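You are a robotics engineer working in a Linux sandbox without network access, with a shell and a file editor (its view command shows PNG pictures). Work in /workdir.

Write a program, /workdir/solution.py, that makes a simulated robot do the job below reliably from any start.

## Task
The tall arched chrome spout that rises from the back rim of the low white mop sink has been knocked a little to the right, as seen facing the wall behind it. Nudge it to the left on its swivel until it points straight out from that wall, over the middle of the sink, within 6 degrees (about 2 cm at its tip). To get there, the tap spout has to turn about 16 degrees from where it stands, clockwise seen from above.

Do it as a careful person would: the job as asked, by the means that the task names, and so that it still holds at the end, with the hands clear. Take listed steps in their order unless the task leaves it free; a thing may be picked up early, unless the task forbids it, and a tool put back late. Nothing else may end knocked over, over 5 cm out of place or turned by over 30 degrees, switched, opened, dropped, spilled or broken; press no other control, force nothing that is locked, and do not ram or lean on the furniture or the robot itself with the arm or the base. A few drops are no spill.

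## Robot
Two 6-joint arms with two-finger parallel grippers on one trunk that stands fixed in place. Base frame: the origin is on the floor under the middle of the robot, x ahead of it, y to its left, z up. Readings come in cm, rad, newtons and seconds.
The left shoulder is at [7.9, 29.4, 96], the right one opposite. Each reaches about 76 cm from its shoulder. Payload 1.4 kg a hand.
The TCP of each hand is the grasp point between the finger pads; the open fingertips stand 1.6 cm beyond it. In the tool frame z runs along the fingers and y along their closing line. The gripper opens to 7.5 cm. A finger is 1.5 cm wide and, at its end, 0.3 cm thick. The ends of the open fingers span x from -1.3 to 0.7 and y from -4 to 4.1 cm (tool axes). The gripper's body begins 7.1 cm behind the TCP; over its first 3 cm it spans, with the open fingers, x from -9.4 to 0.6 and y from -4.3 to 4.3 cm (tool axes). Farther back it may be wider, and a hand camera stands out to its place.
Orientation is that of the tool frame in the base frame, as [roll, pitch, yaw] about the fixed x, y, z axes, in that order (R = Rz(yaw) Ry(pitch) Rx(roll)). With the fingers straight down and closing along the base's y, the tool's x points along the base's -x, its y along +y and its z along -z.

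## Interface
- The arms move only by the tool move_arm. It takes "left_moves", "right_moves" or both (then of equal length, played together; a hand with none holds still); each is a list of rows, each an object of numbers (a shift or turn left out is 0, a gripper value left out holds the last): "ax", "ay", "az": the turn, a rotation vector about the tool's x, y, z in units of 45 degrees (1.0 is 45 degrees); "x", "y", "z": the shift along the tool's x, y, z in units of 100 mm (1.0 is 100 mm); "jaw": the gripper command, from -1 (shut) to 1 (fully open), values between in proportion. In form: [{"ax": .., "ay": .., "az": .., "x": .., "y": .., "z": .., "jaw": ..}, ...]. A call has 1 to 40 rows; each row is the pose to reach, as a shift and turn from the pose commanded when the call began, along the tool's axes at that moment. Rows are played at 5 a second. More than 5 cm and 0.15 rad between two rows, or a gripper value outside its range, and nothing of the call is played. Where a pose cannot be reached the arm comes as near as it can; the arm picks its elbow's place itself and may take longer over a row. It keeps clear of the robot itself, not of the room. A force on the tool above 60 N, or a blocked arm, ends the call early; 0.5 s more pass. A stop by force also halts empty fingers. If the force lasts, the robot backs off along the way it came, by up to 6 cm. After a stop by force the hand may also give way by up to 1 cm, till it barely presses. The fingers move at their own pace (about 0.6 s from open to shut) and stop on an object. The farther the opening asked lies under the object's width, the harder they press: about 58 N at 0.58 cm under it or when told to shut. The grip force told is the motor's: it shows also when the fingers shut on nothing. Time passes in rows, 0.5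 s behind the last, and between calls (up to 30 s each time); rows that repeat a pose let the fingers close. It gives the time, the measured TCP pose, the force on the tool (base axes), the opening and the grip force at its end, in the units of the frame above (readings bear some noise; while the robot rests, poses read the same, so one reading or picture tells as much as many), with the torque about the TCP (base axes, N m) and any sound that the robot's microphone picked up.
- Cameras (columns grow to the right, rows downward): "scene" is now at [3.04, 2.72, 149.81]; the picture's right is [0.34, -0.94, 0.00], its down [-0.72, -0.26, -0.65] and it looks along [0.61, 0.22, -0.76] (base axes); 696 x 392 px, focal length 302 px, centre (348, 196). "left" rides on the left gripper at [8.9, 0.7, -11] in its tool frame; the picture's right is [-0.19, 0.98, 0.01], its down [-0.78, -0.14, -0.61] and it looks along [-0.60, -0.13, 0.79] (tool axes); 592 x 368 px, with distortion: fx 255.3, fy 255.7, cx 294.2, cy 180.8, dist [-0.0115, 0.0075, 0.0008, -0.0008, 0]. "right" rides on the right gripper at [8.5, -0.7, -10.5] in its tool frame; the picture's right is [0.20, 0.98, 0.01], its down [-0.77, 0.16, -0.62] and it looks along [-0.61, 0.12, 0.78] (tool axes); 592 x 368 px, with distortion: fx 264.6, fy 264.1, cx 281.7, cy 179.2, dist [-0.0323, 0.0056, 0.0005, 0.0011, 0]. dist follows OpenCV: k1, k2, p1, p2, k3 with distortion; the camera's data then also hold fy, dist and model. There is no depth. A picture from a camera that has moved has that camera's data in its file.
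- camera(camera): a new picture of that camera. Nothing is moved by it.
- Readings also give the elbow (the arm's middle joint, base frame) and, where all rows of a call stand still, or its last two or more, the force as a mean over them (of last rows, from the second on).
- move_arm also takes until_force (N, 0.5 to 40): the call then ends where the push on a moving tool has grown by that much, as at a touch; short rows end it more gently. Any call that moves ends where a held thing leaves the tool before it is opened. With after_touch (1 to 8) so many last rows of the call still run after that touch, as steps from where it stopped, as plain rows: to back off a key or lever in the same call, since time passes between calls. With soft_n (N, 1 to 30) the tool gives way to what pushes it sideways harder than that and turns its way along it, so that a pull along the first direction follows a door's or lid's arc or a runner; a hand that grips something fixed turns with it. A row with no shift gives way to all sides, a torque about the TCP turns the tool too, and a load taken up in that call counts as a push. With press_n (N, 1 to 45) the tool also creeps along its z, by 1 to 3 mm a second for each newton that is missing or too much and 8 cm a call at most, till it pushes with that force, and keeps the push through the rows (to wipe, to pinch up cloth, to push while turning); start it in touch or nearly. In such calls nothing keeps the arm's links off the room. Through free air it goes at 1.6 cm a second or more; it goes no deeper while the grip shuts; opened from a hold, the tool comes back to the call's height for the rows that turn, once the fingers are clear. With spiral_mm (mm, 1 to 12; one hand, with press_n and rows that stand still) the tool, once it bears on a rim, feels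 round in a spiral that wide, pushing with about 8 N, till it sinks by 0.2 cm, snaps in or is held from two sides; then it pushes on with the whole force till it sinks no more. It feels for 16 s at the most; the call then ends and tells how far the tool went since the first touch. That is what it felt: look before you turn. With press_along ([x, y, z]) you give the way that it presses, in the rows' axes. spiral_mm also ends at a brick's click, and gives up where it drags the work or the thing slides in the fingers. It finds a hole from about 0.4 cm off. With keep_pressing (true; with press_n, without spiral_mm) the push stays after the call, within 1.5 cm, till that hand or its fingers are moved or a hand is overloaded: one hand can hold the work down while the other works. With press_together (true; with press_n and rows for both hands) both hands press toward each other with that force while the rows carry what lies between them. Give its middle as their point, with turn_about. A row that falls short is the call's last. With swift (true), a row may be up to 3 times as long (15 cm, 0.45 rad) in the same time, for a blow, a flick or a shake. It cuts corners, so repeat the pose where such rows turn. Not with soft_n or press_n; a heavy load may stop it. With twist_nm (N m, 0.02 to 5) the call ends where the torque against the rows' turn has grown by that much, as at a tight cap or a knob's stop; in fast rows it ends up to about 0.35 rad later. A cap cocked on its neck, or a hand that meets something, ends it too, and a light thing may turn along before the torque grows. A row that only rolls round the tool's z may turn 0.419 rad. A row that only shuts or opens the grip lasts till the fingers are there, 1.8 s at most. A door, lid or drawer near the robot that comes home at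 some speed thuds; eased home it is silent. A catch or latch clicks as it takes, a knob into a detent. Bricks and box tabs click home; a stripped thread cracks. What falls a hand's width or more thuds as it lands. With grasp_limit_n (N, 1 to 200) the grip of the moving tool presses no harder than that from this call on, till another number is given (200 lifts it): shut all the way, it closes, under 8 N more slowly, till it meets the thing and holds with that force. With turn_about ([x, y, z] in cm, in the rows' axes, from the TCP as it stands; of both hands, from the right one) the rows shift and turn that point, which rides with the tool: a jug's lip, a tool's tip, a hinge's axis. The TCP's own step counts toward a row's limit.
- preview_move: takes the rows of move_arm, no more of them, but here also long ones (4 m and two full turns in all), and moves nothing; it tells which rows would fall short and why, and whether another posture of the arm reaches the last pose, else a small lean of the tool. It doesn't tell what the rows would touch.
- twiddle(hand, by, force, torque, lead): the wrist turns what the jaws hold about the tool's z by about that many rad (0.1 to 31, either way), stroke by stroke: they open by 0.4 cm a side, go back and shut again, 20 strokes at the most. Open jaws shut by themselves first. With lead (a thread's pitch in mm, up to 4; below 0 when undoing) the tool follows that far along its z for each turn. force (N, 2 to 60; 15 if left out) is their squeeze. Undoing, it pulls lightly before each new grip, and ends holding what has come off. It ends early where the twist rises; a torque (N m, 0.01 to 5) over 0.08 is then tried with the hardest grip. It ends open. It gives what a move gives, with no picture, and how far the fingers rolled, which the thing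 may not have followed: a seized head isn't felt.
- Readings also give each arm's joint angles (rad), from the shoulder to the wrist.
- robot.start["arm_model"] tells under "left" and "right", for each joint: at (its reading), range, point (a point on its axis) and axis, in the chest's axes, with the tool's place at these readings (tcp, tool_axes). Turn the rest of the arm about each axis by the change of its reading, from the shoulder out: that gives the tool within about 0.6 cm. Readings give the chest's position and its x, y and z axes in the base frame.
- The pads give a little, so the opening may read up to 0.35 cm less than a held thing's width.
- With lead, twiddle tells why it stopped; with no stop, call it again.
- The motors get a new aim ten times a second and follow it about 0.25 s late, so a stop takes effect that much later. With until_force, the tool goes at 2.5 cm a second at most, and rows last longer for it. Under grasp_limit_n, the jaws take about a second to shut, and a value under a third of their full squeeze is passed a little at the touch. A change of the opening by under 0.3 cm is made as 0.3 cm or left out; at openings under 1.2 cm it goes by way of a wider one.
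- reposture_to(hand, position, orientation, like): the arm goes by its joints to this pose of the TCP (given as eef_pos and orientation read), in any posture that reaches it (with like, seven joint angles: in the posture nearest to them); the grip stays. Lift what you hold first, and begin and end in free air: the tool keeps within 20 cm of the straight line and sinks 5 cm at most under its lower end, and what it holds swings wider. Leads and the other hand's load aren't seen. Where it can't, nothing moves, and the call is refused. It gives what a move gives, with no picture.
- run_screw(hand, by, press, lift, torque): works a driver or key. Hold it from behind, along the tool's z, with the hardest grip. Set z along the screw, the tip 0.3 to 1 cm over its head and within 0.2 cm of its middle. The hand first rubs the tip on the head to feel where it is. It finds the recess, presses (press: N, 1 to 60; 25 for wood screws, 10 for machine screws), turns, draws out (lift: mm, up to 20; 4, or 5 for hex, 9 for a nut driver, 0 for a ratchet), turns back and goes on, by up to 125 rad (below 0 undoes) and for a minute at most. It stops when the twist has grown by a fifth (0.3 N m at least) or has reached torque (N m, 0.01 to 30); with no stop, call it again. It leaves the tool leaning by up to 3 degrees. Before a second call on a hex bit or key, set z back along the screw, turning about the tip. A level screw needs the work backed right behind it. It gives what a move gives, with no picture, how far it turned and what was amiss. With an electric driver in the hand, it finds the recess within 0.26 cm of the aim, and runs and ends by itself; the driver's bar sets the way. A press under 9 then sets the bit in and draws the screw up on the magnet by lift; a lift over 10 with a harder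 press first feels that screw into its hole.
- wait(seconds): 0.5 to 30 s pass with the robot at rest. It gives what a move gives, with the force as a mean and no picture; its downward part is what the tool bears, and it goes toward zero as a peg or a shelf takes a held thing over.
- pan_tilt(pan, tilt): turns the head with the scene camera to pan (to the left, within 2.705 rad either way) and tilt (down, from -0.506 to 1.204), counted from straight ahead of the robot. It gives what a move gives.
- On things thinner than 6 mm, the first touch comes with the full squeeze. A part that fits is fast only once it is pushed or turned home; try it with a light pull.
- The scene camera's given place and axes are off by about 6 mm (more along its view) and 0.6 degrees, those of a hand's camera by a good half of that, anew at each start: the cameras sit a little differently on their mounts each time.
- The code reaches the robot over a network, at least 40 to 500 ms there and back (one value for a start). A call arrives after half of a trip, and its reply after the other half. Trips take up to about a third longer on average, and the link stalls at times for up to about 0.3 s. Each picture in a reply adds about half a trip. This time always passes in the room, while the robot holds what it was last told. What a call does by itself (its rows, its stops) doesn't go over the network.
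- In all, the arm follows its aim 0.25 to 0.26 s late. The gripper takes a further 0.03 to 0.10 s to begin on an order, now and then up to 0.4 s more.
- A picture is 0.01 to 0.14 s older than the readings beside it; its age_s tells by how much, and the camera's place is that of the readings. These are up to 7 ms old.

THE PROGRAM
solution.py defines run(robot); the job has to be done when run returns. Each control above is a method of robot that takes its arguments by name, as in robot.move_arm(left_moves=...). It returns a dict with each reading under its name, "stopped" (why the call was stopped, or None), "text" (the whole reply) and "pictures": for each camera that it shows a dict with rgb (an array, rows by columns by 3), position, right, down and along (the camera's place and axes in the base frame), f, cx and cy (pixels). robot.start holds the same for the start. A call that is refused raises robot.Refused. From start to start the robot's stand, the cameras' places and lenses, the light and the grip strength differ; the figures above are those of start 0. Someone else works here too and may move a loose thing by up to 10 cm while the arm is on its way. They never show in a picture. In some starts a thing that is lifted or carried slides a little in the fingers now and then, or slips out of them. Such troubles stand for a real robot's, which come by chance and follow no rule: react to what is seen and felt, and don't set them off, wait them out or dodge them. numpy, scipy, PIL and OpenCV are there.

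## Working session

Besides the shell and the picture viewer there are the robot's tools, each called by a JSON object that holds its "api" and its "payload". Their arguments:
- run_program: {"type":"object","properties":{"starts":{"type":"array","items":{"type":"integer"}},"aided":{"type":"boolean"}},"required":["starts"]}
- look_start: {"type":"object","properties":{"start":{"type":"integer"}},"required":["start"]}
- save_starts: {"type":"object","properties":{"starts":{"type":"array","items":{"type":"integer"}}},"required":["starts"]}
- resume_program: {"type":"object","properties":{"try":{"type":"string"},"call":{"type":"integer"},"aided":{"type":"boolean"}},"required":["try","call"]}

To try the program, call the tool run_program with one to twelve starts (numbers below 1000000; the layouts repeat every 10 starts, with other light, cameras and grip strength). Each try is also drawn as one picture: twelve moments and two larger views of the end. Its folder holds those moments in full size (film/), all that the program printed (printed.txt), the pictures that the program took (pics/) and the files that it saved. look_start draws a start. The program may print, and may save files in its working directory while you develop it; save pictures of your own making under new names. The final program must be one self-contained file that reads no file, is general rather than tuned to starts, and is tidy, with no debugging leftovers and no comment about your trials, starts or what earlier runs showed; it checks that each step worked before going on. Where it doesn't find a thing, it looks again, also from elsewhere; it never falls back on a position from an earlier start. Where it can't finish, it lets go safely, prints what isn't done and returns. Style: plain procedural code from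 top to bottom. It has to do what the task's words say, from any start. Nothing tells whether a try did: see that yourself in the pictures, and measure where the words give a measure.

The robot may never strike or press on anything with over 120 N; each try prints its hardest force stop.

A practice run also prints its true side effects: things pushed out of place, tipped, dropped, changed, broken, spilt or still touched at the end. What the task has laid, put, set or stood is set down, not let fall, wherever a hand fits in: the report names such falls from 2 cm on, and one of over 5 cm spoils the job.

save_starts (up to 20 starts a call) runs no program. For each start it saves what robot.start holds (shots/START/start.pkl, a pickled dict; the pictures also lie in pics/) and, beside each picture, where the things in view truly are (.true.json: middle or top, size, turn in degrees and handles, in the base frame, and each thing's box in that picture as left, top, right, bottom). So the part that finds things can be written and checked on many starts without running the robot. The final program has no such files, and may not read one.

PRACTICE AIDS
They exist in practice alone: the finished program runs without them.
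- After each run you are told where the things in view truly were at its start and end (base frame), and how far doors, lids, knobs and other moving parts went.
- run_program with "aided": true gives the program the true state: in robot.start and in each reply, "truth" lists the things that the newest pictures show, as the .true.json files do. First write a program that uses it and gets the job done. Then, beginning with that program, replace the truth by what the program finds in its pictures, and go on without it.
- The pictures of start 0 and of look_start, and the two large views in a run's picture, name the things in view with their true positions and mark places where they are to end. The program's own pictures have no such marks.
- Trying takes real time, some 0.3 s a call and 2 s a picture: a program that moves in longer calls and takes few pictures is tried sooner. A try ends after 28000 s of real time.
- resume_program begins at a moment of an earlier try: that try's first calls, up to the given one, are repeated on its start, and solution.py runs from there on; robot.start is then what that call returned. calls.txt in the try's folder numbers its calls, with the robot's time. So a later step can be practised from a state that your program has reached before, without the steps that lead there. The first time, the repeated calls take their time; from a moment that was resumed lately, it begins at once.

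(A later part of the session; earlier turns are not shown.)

View /workdir/m0.png

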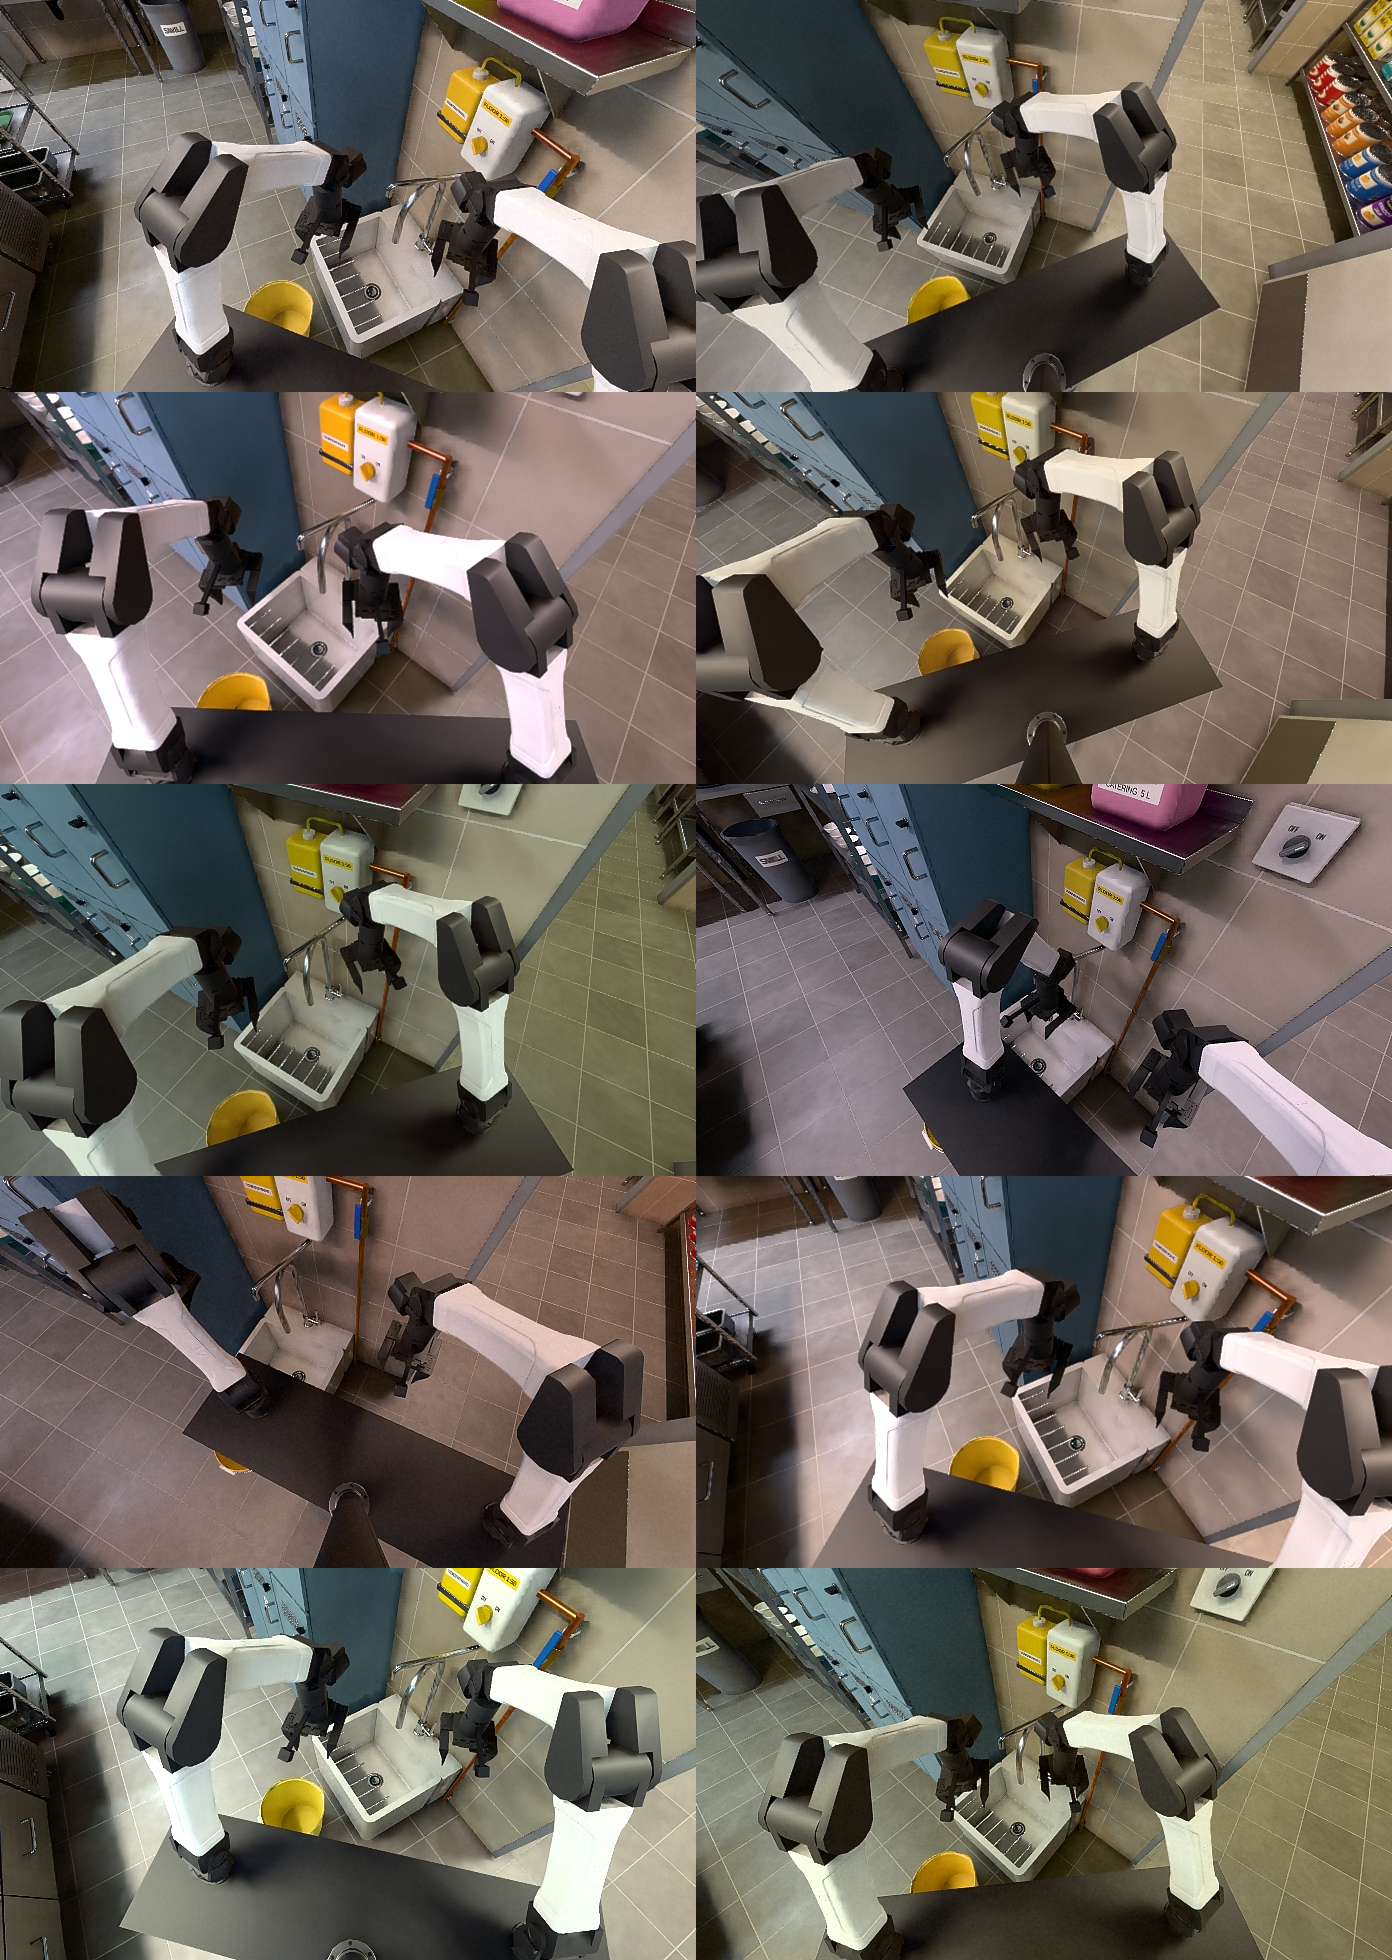

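View /workdir/m1.png

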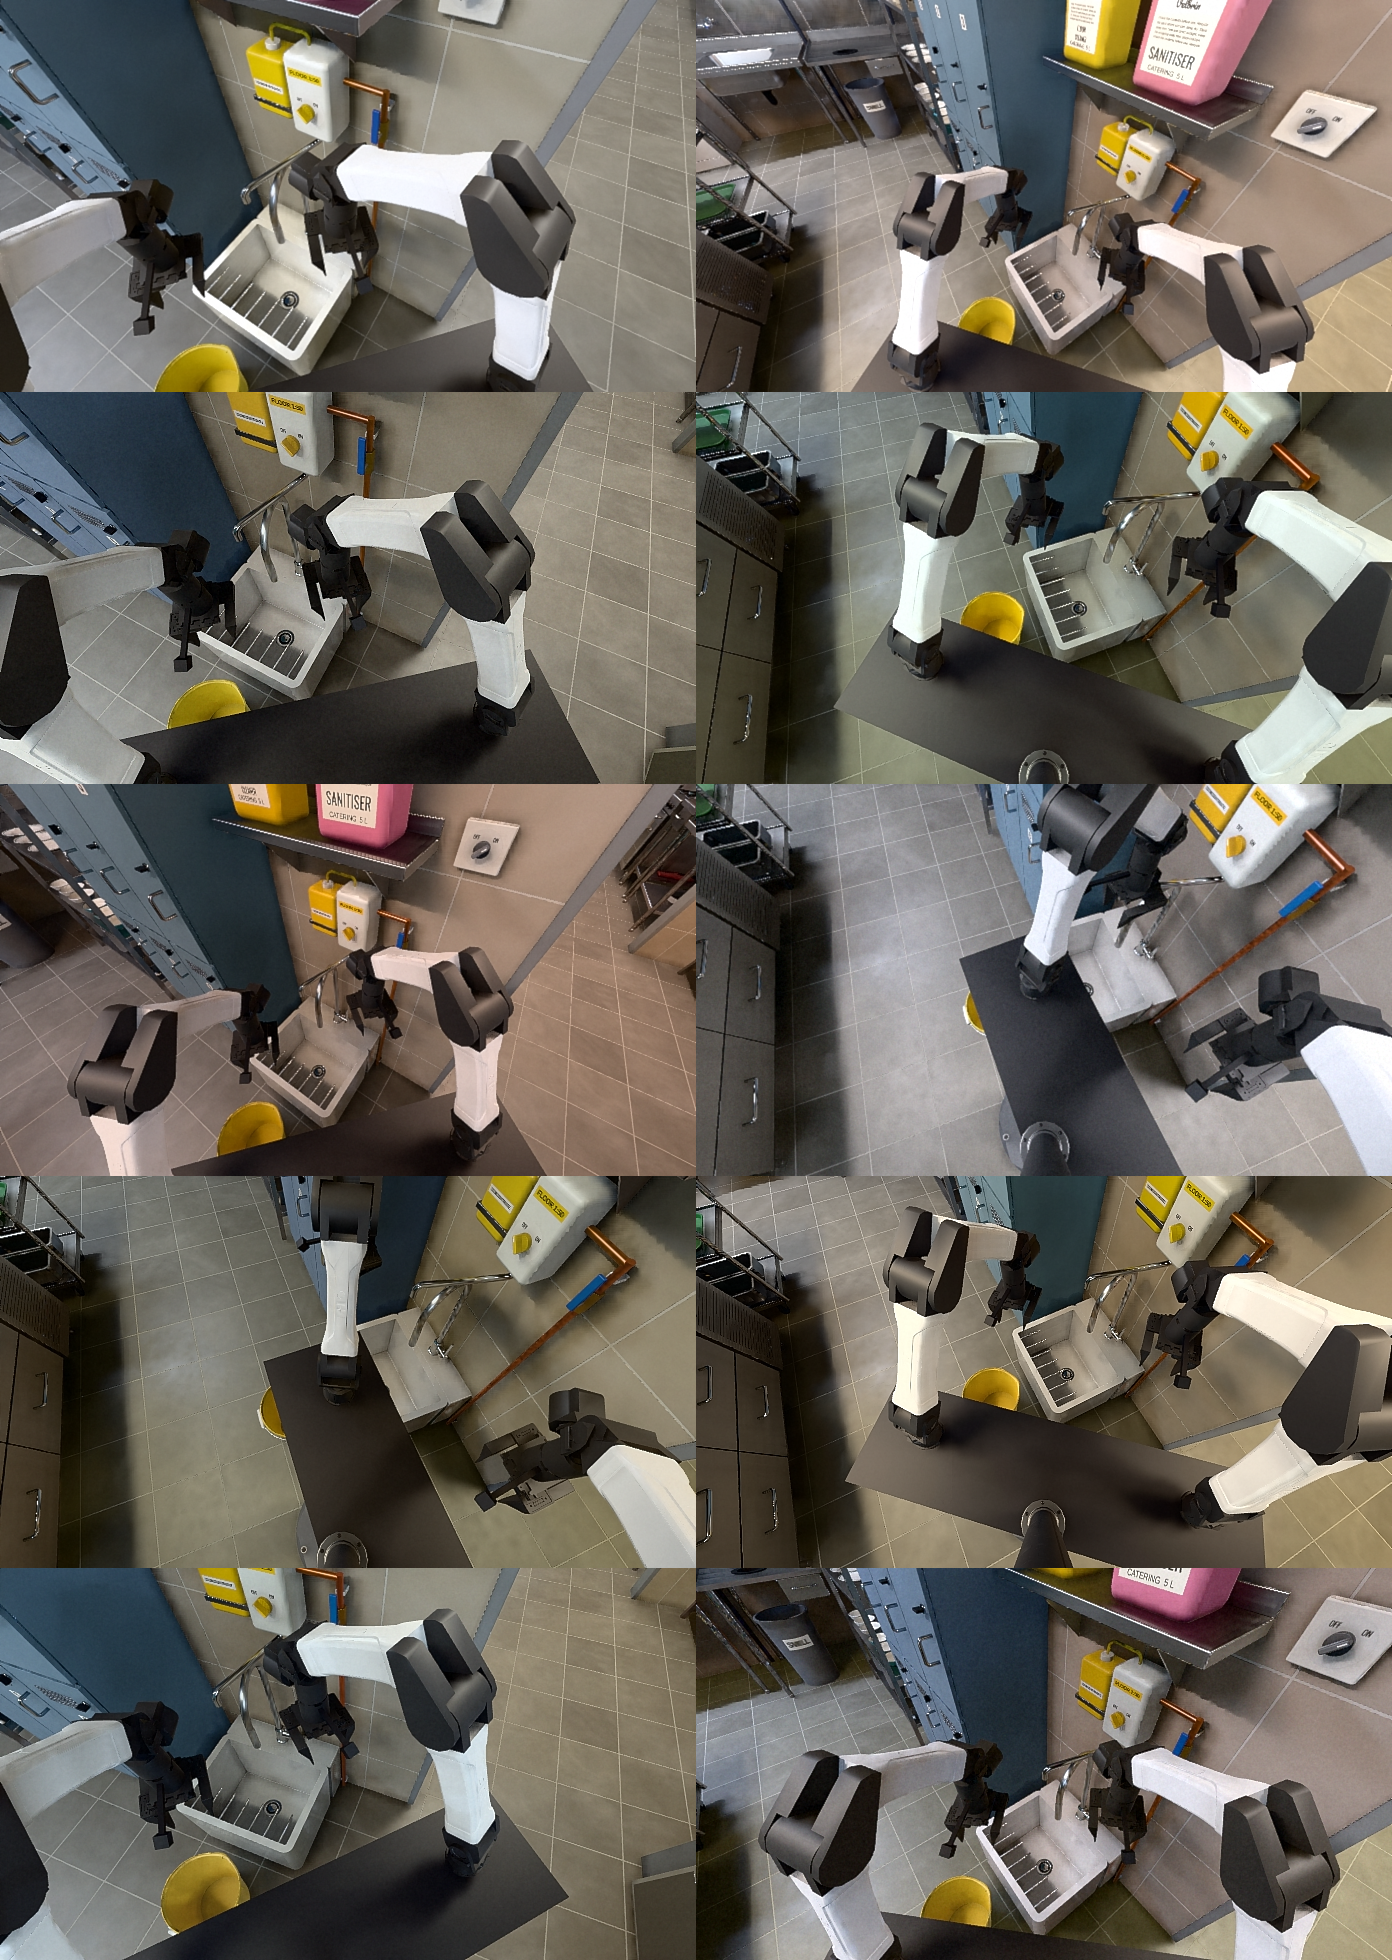

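```bash
cd /workdir; cat > lib0.py <<'E'
import pickle,json,numpy as np,cv2
from PIL import Image
def load(s):
    d=pickle.load(open(f'shots/{s}/start.pkl','rb'))
    t=json.load(open(f'shots/{s}/pics/000_scene.true.json'))
    return d,{x['name']:x for x in t['things']}
def proj(c,P):
    P=np.atleast_2d(np.array(P,float))-np.array(c['position'])
    x=P@np.array(c['right']);y=P@np.array(c['down']);z=P@np.array(c['along'])
    x=x/z;y=y/z
    if 'dist' in c:
        k1,k2,p1,p2,k3=c['dist'];r=x*x+y*y;g=1+k1*r+k2*r*r+k3*r**3
        x,y=x*g+2*p1*x*y+p2*(r+2*x*x),y*g+p1*(r+2*y*y)+2*p2*x*y
    return np.c_[c['f']*x+c['cx'],c.get('fy',c['f'])*y+c['cy']]
E
python3 -c "
from lib0 import *
ims=[]
for s in [0,13,16,7,6,12]:
    d,t=load(s);c=d['pictures']['scene'];sp=t['tap spout']
    u,v=proj(c,sp['centre'])[0].astype(int)
    K=5
    im=cv2.resize(c['rgb'][v-50:v+80,u-60:u+60],None,fx=K,fy=K,interpolation=cv2.INTER_CUBIC)
    for P,col in [(sp['centre'],(255,0,0)),(sp['handles'][0],(0,255,0)),(sp['pivot'],(0,0,255))]:
        q=(proj(c,P)[0]-[u-60,v-50])*K
        cv2.circle(im,tuple(q.astype(int).tolist()),4,col,1)
    ims.append(im)
Image.fromarray(np.vstack([np.hstack(ims[:3]),np.hstack(ims[3:])])).save('z.png')
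ims=[]
for s in range(10):
    d,t=load(s)
    ims.append(np.hstack([d['pictures'][k]['rgb'][::-1,::-1] for k in ['left','right']]))
Image.fromarray(np.vstack(ims[:5])).save('h0.png')
Image.fromarray(np.vstack(ims[5:])).save('h1.png')
"
```

```text
(no output)
```

View /workdir/z.png

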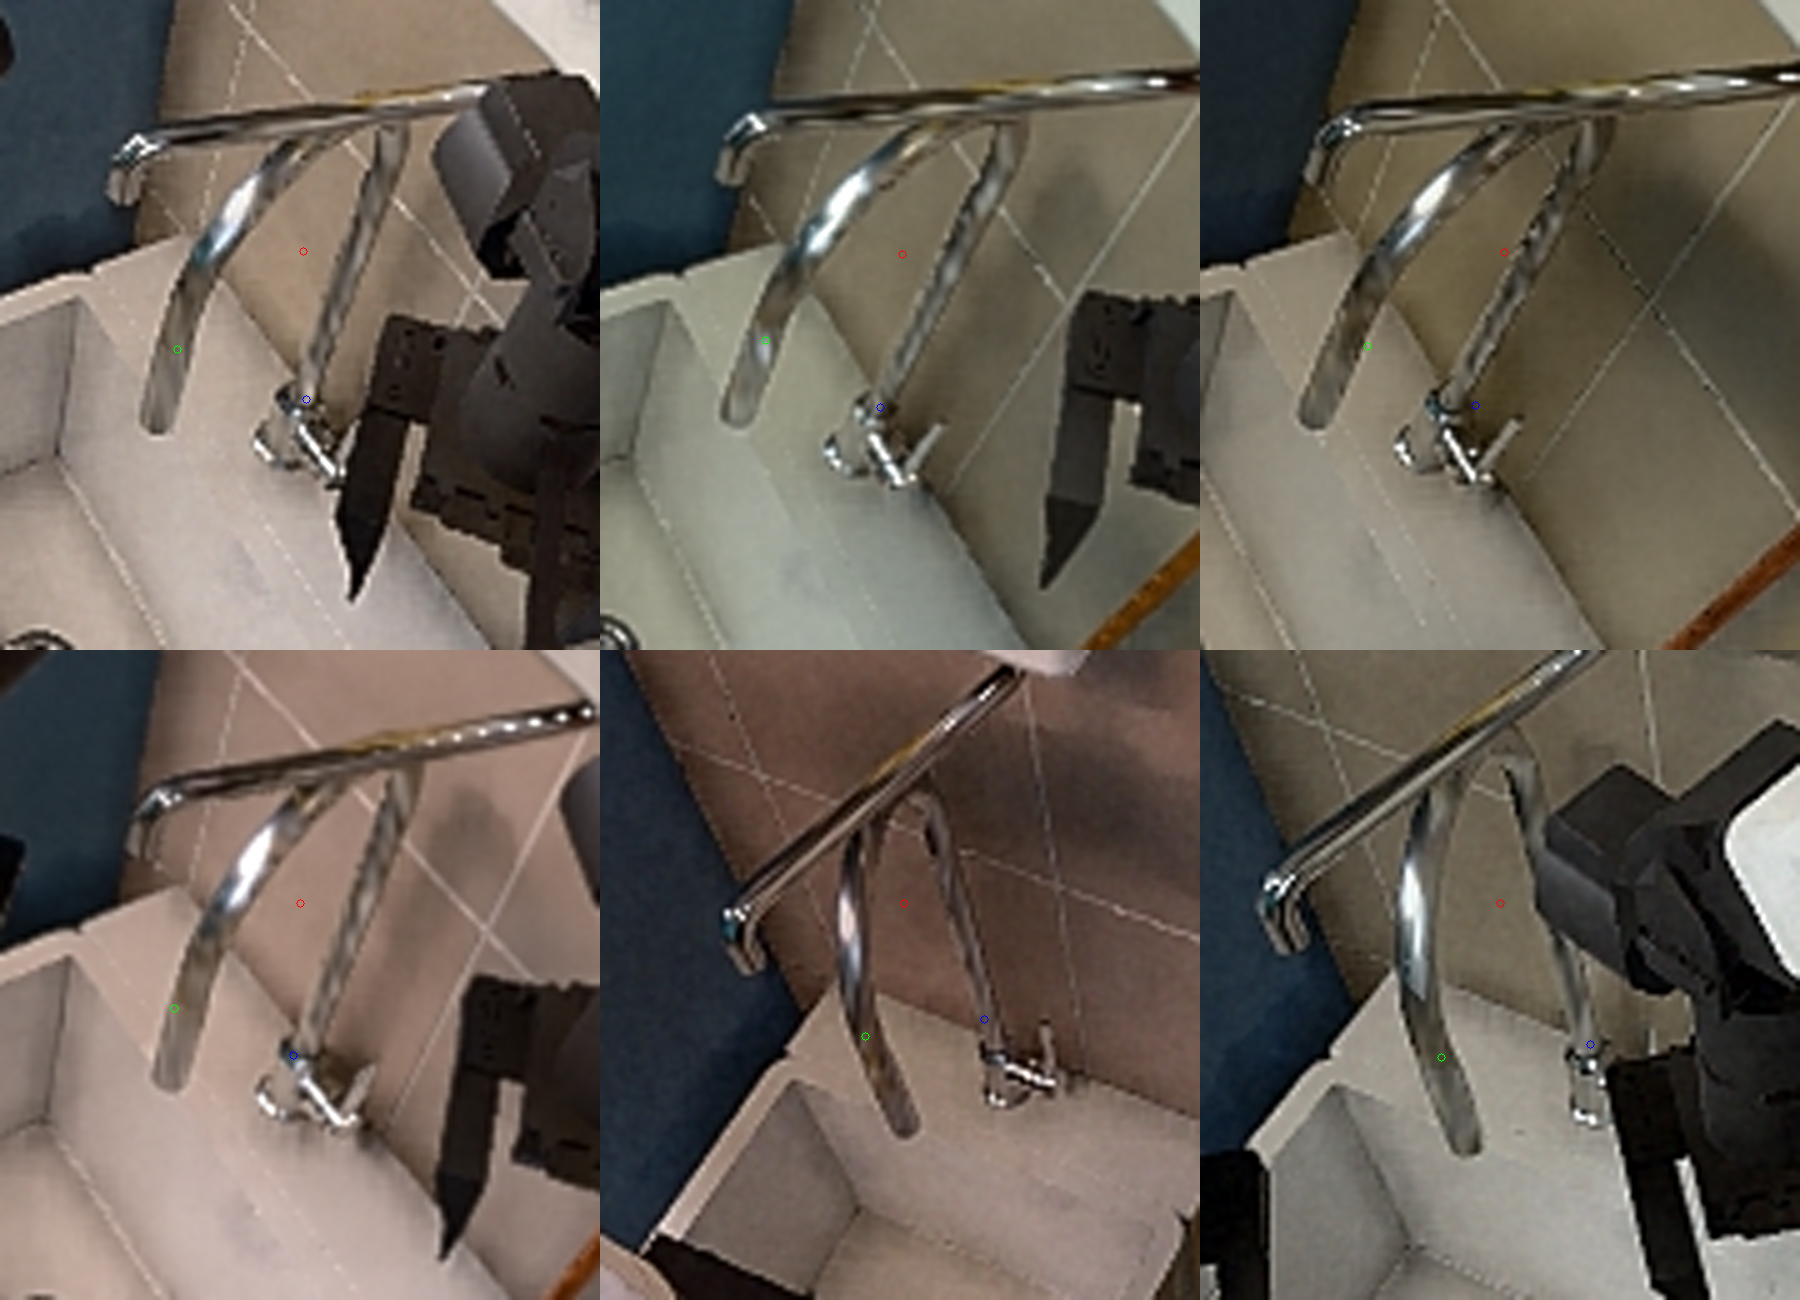

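View /workdir/h1.png

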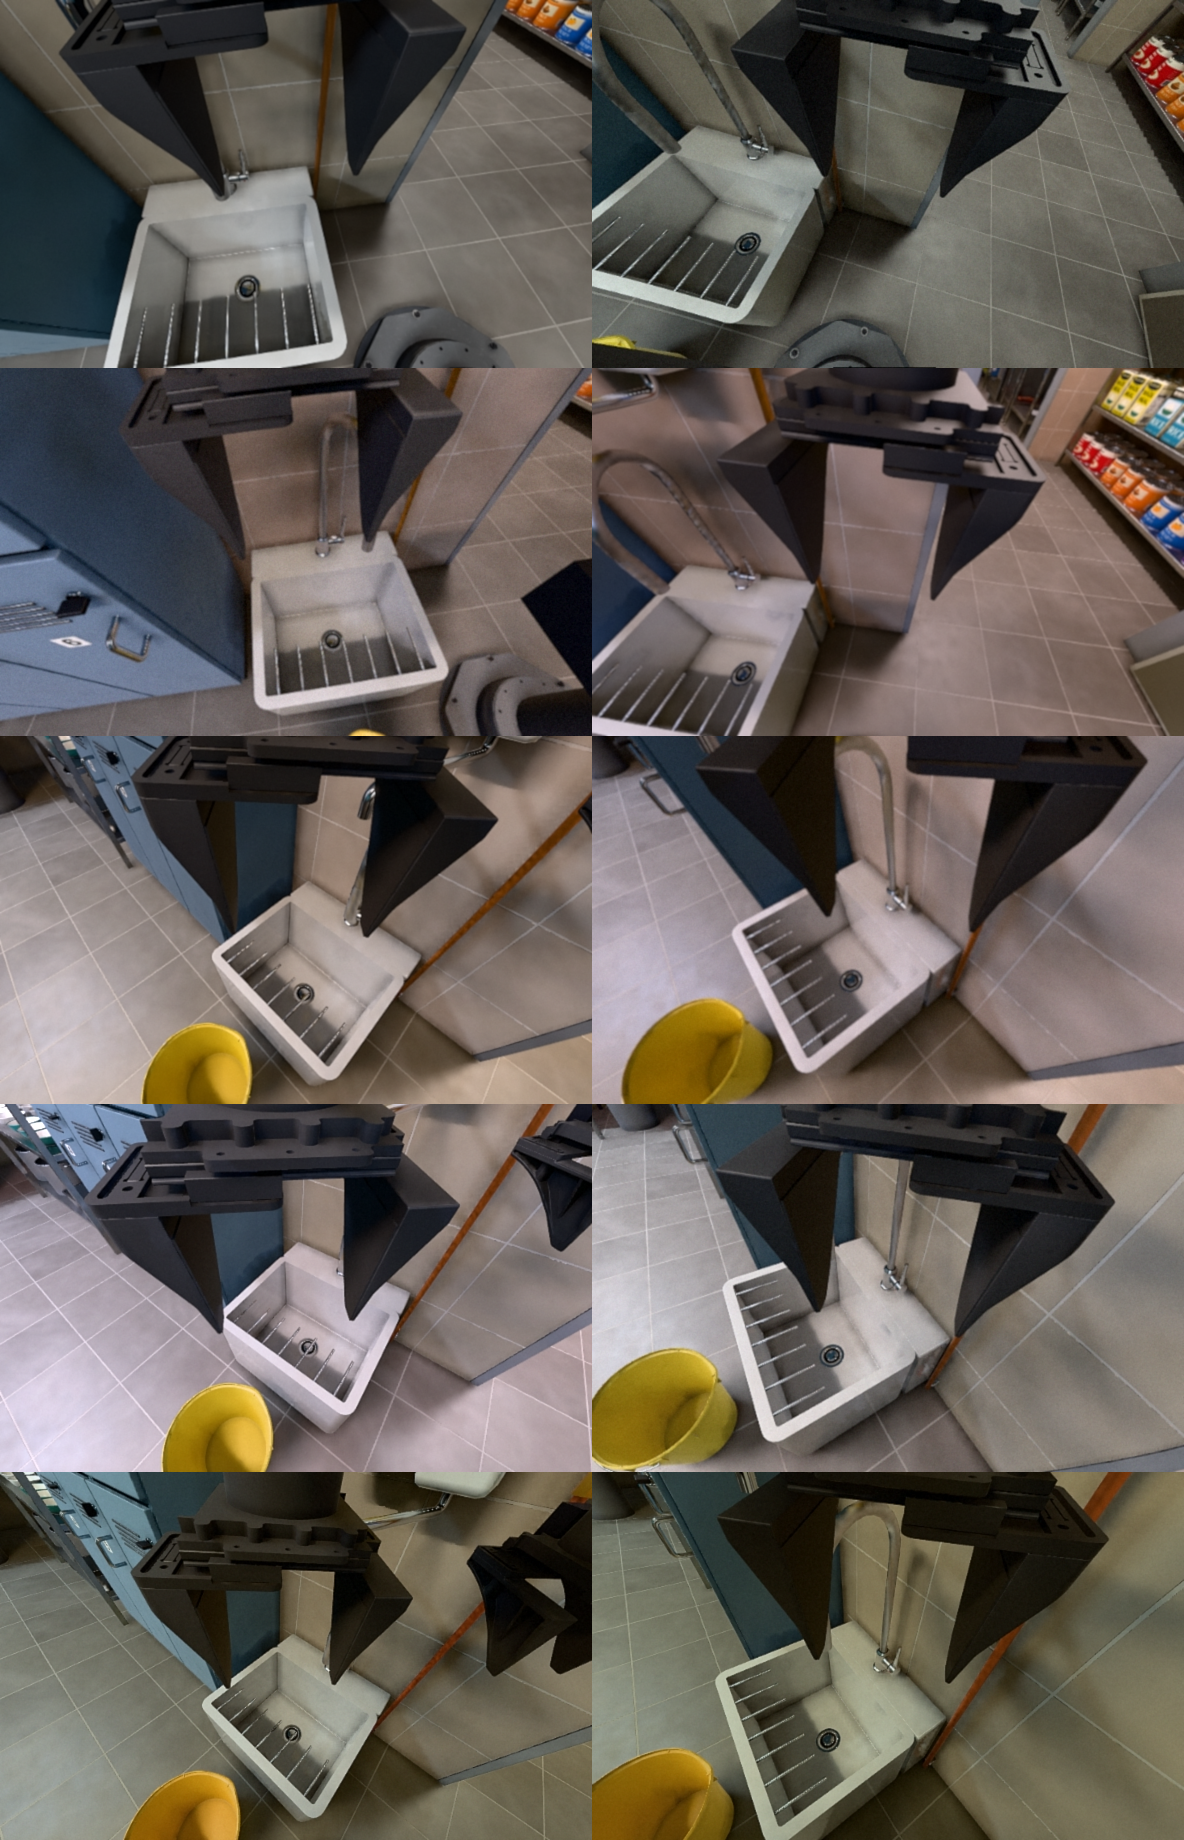

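```bash
cd /workdir; cat >> lib0.py <<'E'
def Rz(a):
    c,s=np.cos(a),np.sin(a);return np.array([[c,-s,0],[s,c,0],[0,0,1.]])
def room(t):
    sp=t['tap spout'];p=np.array(sp['pivot']);h=np.array(sp['handles'][0])-p
    yaw=np.arctan2(h[1],h[0])-np.radians(sp['now'])
    return p,yaw
def ray(c,uv):
    uv=np.atleast_2d(np.array(uv,float))
    K=np.array([[c['f'],0,c['cx']],[0,c.get('fy',c['f']),c['cy']],[0,0,1]])
    q=cv2.undistortPoints(uv[:,None],K,np.array(c.get('dist',np.zeros(5)),float))[:,0]
    d=q[:,:1]*np.array(c['right'])+q[:,1:]*np.array(c['down'])+np.array(c['along'])
    return d/np.linalg.norm(d,axis=1,keepdims=True)
E
python3 -c "
from lib0 import *
np.set_printoptions(precision=1,suppress=True,linewidth=200)
for s in range(20):
    d,t=load(s);p,y=room(t);R=Rz(y)
    f=lambda P:(np.array(P)-p)@R
    c=d['pictures']['scene']
    print(s,p,round(np.degrees(y)%360,1),'h',f(t['tap spout']['handles'][0]),'dt',f(t['doser tap']['pivot']),'base',f([0,0,0]),'L',f(d['left_eef_pos']),'R',f(d['right_eef_pos']),c['f'],np.array(d['left_orientation']),np.array(d['right_orientation']))
ims=[]
for s in [0,4,8,13,17,16]:
    d,t=load(s);p,y=room(t);R=Rz(y);c=d['pictures']['scene']
    X,Y=np.meshgrid(np.arange(-15,55,1/8),np.arange(-35,35,1/8),indexing='ij')
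    P=np.c_[X.ravel(),Y.ravel(),np.full(X.size,-9)]@R.T+p
    q=proj(c,P).reshape(*X.shape,2).astype(np.float32)
    im=cv2.remap(c['rgb'],q[...,0],q[...,1],cv2.INTER_CUBIC)
    im[40::80,::4]=255;im[::4,40::80]=255
    ims.append(im)
Image.fromarray(np.vstack([np.hstack(ims[:3]),np.hstack(ims[3:])])).save('z.png')
"
```

```text
0 [79.5 -4.8 41.1] 134.0 h [20.2  5.8 27.3] dt [ 4.7 11.  60. ] base [ 58.7  53.8 -41.1] L [49.  15.5 47.6] R [25.1 33.6 46.2] 301.9 [3.1 0.  3.1] [ 3.1 -0.  -3.1]
1 [82.5 -5.5 40.2] 138.9 h [20.2  5.8 27.4] dt [ 4.7 11.  60. ] base [ 65.8  50.1 -40.2] L [49.6  6.8 43.7] R [28.9 36.4 49.9] 240.5 [3.1 0.  3.1] [ 3.1 -0.  -3.1]
2 [81.8  2.2 41.5] 141.3 h [20.2  5.8 27.3] dt [ 4.8 11.  60. ] base [ 62.5  52.8 -41.5] L [48.   5.5 44.3] R [34.  35.2 44.9] 310.9 [ 3.1 -0.  -3.1] [-3.1  0.  -3.1]
3 [ 79.4 -11.5  41.8] 129.9 h [20.2  5.8 27.3] dt [ 4.8 11.  60. ] base [ 59.7  53.6 -41.8] L [53.3 14.6 48.7] R [24.9 35.1 50.3] 237.0 [3.1 0.  3.1] [ 3.1 -0.  -3.1]
4 [ 78.3 -14.2  41.6] 133.2 h [20.3  5.8 27.3] dt [ 4.7 11.  60. ] base [ 63.9  47.4 -41.6] L [49.3 10.7 50.3] R [21.9 31.9 50. ] 278.6 [3.1 0.  3.1] [ 3.1  0.  -3.1]
5 [62.6 48.4 40.1] 176.4 h [20.2  5.8 27.3] dt [ 4.7 11.  60. ] base [ 59.4  52.3 -40.1] L [34.5 15.6 40.4] R [32.4 49.6 47.3] 271.4 [3.1 0.  3.1] [ 3.1 -0.  -3.1]
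6 [59.9 54.1 41. ] 180.0 h [20.2  5.8 27.3] dt [ 4.7 11.  60. ] base [ 59.9  54.1 -41. ] L [41.3 -8.8 50.6] R [32.8 52.8 49.1] 248.2 [ 3.1 -0.  -3.1] [ 3.1 -0.  -3.1]
7 [ 79.9 -12.7  40.2] 131.4 h [20.2  5.8 27.3] dt [ 4.7 11.1 60. ] base [ 62.4  51.5 -40.2] L [49.  14.2 51.4] R [23.8 34.5 45.4] 316.1 [3.1 0.  3.1] [ 3.1  0.  -3.1]
8 [ 86.1 -12.   40.4] 133.6 h [20.2  5.8 27.2] dt [ 4.7 11.  59.9] base [ 68.1  54.  -40.4] L [57.  16.1 47.5] R [27.3 35.  42.5] 300.8 [ 3.1  0.  -3.1] [ 3.1  0.  -3.1]
9 [77.7 -7.6 41.7] 134.3 h [20.1  5.8 27.3] dt [ 4.7 11.  60. ] base [ 59.7  50.3 -41.7] L [45.6 13.4 45.3] R [25.8 30.4 42.9] 258.6 [3.1 0.  3.1] [ 3.1 -0.  -3.1]
10 [79.5 -4.8 41.1] 134.0 h [20.2  5.8 27.3] dt [ 4.7 11.  60. ] base [ 58.7  53.8 -41.1] L [51.3 11.8 46.3] R [30.  36.9 49.5] 325.4 [3.1 0.  3.1] [ 3.1 -0.  -3.1]
11 [82.5 -5.5 40.2] 138.9 h [20.2  5.8 27.4] dt [ 4.7 11.  60. ] base [ 65.8  50.1 -40.2] L [50.2  3.7 47. ] R [30.1 33.5 42.8] 233.7 [ 3.1  0.  -3.1] [ 3.1 -0.  -3.1]
12 [81.8  2.2 41.5] 141.3 h [20.2  5.8 27.3] dt [ 4.8 11.  60. ] base [ 62.5  52.8 -41.5] L [49.9 15.5 42.8] R [32.9 37.6 45.2] 317.8 [ 3.1 -0.  -3.1] [ 3.1  0.  -3.1]
13 [ 79.4 -11.5  41.8] 129.9 h [20.2  5.8 27.3] dt [ 4.8 11.  60. ] base [ 59.7  53.6 -41.8] L [47.9  6.7 42.9] R [21.7 35.9 49. ] 288.2 [3.1 0.  3.1] [3.1 0.  3.1]
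14 [ 78.3 -14.2  41.6] 133.2 h [20.3  5.8 27.3] dt [ 4.7 11.  60. ] base [ 63.9  47.4 -41.6] L [50.  10.4 40.8] R [24.8 32.8 46.1] 241.9 [3.1 0.  3.1] [3.1 0.  3.1]
15 [62.6 48.4 40.1] 176.4 h [20.2  5.8 27.3] dt [ 4.7 11.  60. ] base [ 59.4  52.3 -40.1] L [30.7  9.6 45.9] R [32.2 49.5 50.2] 294.6 [-3.1  0.  -3.1] [ 3.1  0.  -3.1]
16 [59.9 54.1 41. ] 180.0 h [20.2  5.8 27.3] dt [ 4.7 11.  60. ] base [ 59.9  54.1 -41. ] L [41.3 -8.6 44.6] R [32.9 52.  46.3] 295.4 [ 3.1 -0.  -3.1] [ 3.1 -0.  -3.1]
17 [ 79.9 -12.7  40.2] 131.4 h [20.2  5.8 27.3] dt [ 4.7 11.1 60. ] base [ 62.4  51.5 -40.2] L [50.9  5.2 41.9] R [25.6 37.4 49.2] 261.4 [ 3.1  0.  -3.1] [ 3.1  0.  -3.1]
18 [ 86.1 -12.   40.4] 133.6 h [20.2  5.8 27.2] dt [ 4.7 11.  59.9] base [ 68.1  54.  -40.4] L [54.  17.2 45.4] R [32.1 38.  49.5] 323.5 [3.1 0.  3.1] [ 3.1  0.  -3.1]
19 [77.7 -7.6 41.7] 134.3 h [20.1  5.8 27.3] dt [ 4.7 11.  60. ] base [ 59.7  50.3 -41.7] L [50.9 11.8 46.2] R [25.2 31.6 46.7] 280.5 [ 3.1  0.  -3.1] [ 3.1 -0.  -3.1]
```

View /workdir/z.png

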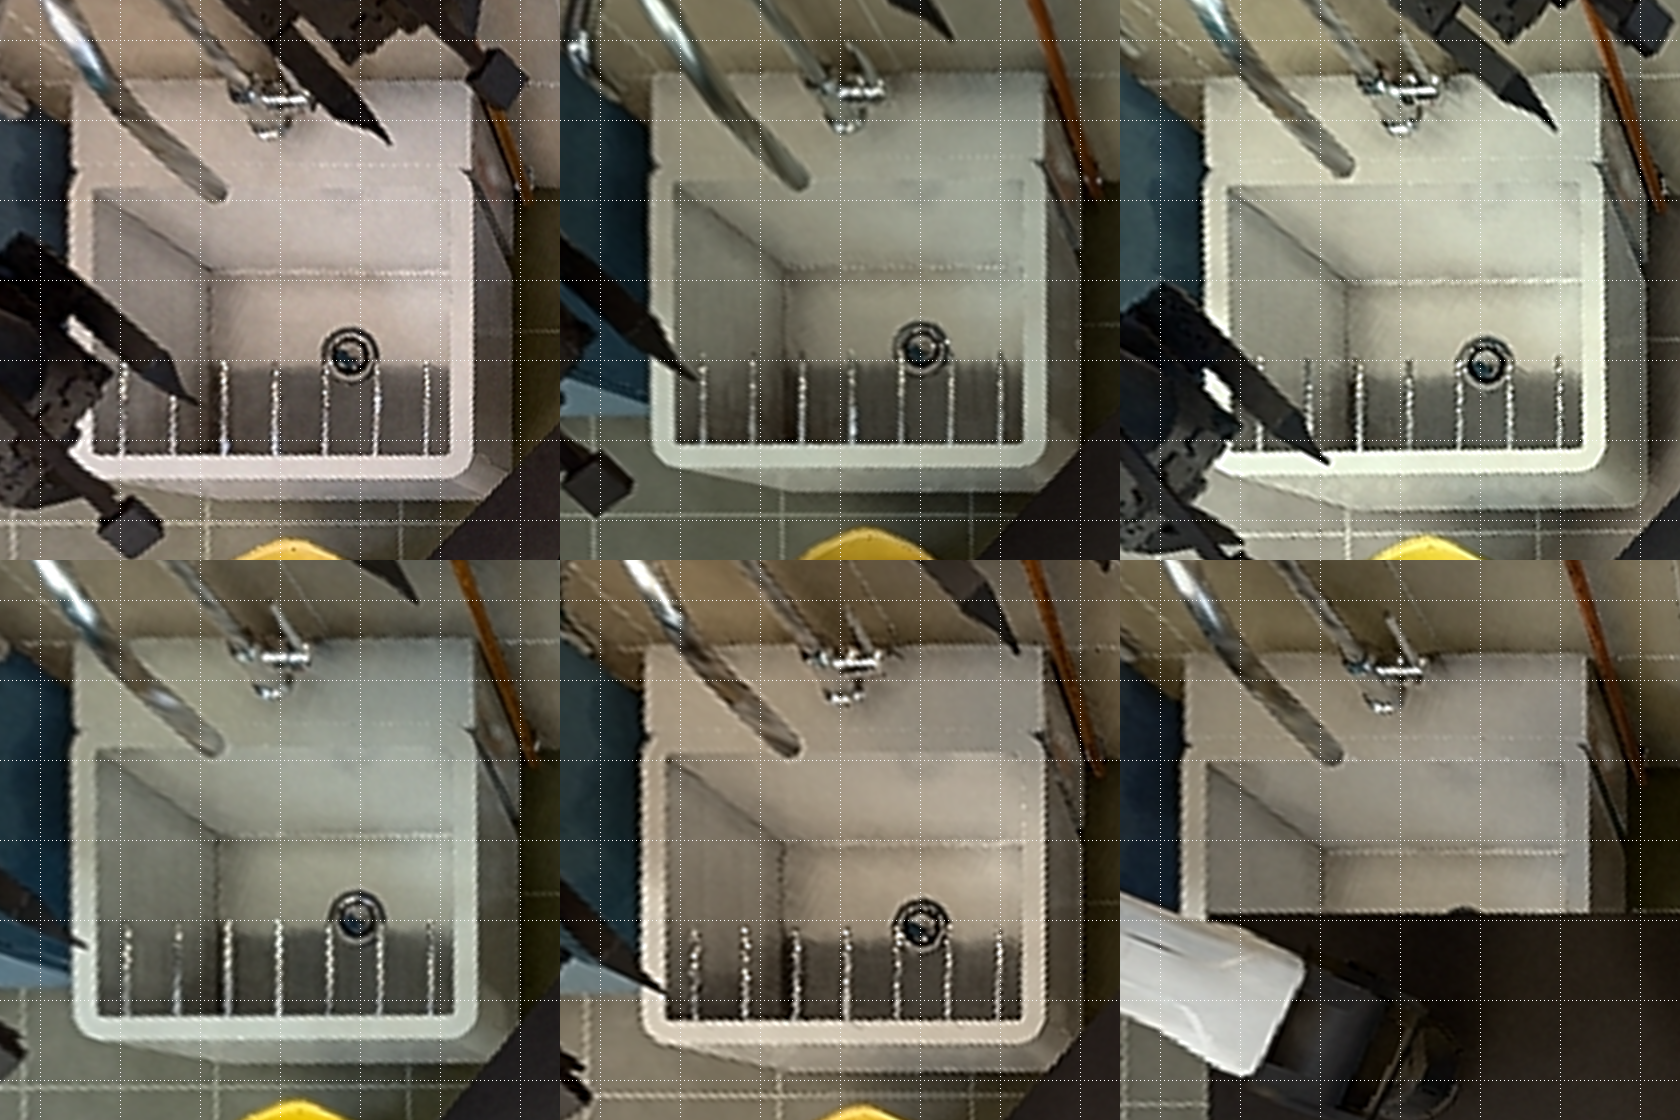

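```bash
cd /workdir; python3 -c "
from lib0 import *
ims=[]
for s in [4,7,3,14,18,9]:
    d,t=load(s)
    ims.append(d['pictures']['left']['rgb'][::-1,::-1])
Image.fromarray(np.vstack([np.hstack(ims[i:i+2]) for i in (0,2,4)])).save('z.png')
"
```

```text
(no output)
```

View /workdir/z.png

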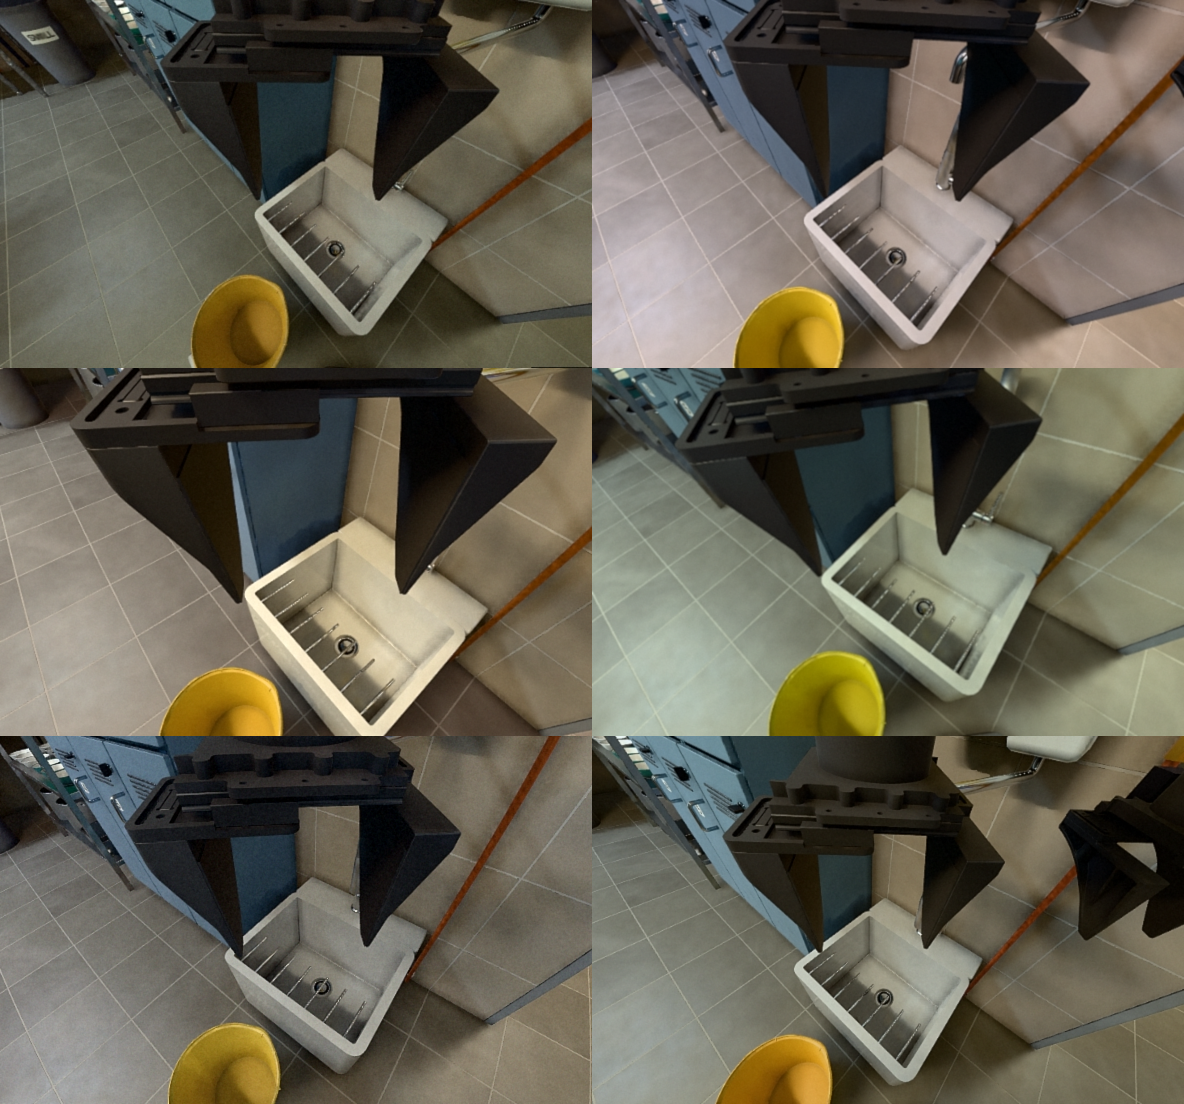

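```bash
cd /workdir; cat >> lib0.py <<'E'
from scipy.spatial.transform import Rotation as Rot
from scipy.optimize import least_squares
def fk(m,q,chest=(0,0,96)):
    R=np.eye(3);t=np.zeros(3);pts=[]
    for i in range(7):
        p=np.array(m['point'][i]);a=np.array(m['axis'][i])
        pts.append(R@p+t)
        Ri=Rot.from_rotvec(a*(q[i]-m['at'][i])).as_matrix()
        t=t+R@(p-Ri@p);R=R@Ri
    return R@np.array(m['tcp'])+t+chest,R@np.array(m['tool_axes']).T,np.array(pts)+chest
def ik(m,P,R,q0=None):
    idx=[0,1,3,4,5,6];rg=np.array(m['range'])[idx]
    def res(x):
        q=np.zeros(7);q[idx]=x;p,r,_=fk(m,q)
        return np.r_[p-P,30*Rot.from_matrix(r@R.T).as_rotvec()]
    s=least_squares(res,np.array(m['at'] if q0 is None else q0)[idx],bounds=(rg[:,0],rg[:,1]))
    q=np.zeros(7);q[idx]=s.x
    return q,np.linalg.norm(s.fun)
def hand(head,pitch):
    z=np.array([np.cos(head)*np.cos(pitch),np.sin(head)*np.cos(pitch),-np.sin(pitch)])
    y=np.array([-np.sin(head),np.cos(head),0]);return np.c_[np.cross(y,z),y,z]
E
python3 -c "
from lib0 import *
np.set_printoptions(precision=2,suppress=True,linewidth=200)
# doser tube outlet from start 7
d,t=load(7);p,y=room(t);R=Rz(y)
c=d['pictures']['scene'];u,v=proj(c,t['tap spout']['centre'])[0].astype(int)
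l=d['pictures']['left']
def tri(obs):
    A=np.zeros((3,3));b=np.zeros(3)
    for c,uv in obs:
        r=ray(c,uv)[0];M=np.eye(3)-np.outer(r,r);A+=M;b+=M@c['position']
    return np.linalg.solve(A,b)
print('outlet',(tri([(c,[u-60+143/5,v-50+200/5]),(l,[591-(957-592),367-80])])-p)@R)
print('tip',(tri([(c,[u-60+170/5,v-50+432/5]),(l,[591-(942-592),367-183])])-p)@R)
for s in range(10):
    d,t=load(s);p,y=room(t);R=Rz(y);m=d['arm_model']['left']
    for name,Q in [('end',[21,-2.6,27]),('off',[33,8,27])]:
      P=p+R@np.array(Q)
      out=[]
      for pitch in (10,20,30,45):
        for dh in (0,15,25):
            q,e=ik(m,P,hand(y+np.pi+np.radians(dh),np.radians(pitch)));out.append(e)
      print(s,name,np.array(out))
"
```

```text
outlet [24.9   4.73 44.6 ]
tip [18.91  5.9  17.89]
0 end [0. 0. 0. 0. 0. 0. 0. 0. 0. 0. 0. 0.]
0 off [1.03 2.75 3.14 0.   0.   0.   0.   0.   0.   0.   0.   0.  ]
1 end [0. 0. 0. 0. 0. 0. 0. 0. 0. 0. 0. 0.]
1 off [0.77 1.75 1.62 0.   0.   0.   0.   0.   0.   0.   0.   0.  ]
2 end [0. 0. 0. 0. 0. 0. 0. 0. 0. 0. 0. 0.]
2 off [1.89 3.34 3.48 0.   0.   0.   0.   0.   0.   0.   0.   0.  ]
3 end [0.   0.   0.   0.   0.   0.   0.   0.   0.   0.82 0.   0.  ]
3 off [0.   0.99 1.32 0.   0.   0.   0.   0.   0.   0.   0.   0.  ]
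4 end [0. 0. 0. 0. 0. 0. 0. 0. 0. 0. 0. 0.]
4 off [0.52 1.34 1.13 0.   0.   0.   0.   0.   0.   0.   0.   0.  ]
5 end [1.69 4.65 5.93 0.   0.61 1.73 0.   0.   0.   0.   0.   0.  ]
5 off [ 4.14  8.38 10.13  2.84  7.36  9.72  0.93  4.43  5.86  0.    0.    0.  ]
6 end [0.75 3.83 5.3  0.   0.   1.14 0.   0.   0.   0.   0.   0.  ]
6 off [2.4  6.93 9.37 1.01 5.58 8.32 0.   3.02 4.88 0.   0.   0.  ]
7 end [0.   0.   0.   0.   0.   0.   0.   0.   0.   1.23 0.32 0.11]
7 off [0.   0.94 1.05 0.   0.   0.   0.   0.   0.   0.   0.   0.  ]
8 end [1.3  0.   0.   1.52 0.21 0.   2.65 1.49 1.23 5.47 4.63 4.45]
8 off [0. 0. 0. 0. 0. 0. 0. 0. 0. 0. 0. 0.]
9 end [0. 0. 0. 0. 0. 0. 0. 0. 0. 0. 0. 0.]
9 off [1.87 3.24 3.33 0.   0.   0.   0.   0.   0.   0.   0.   0.  ]
```

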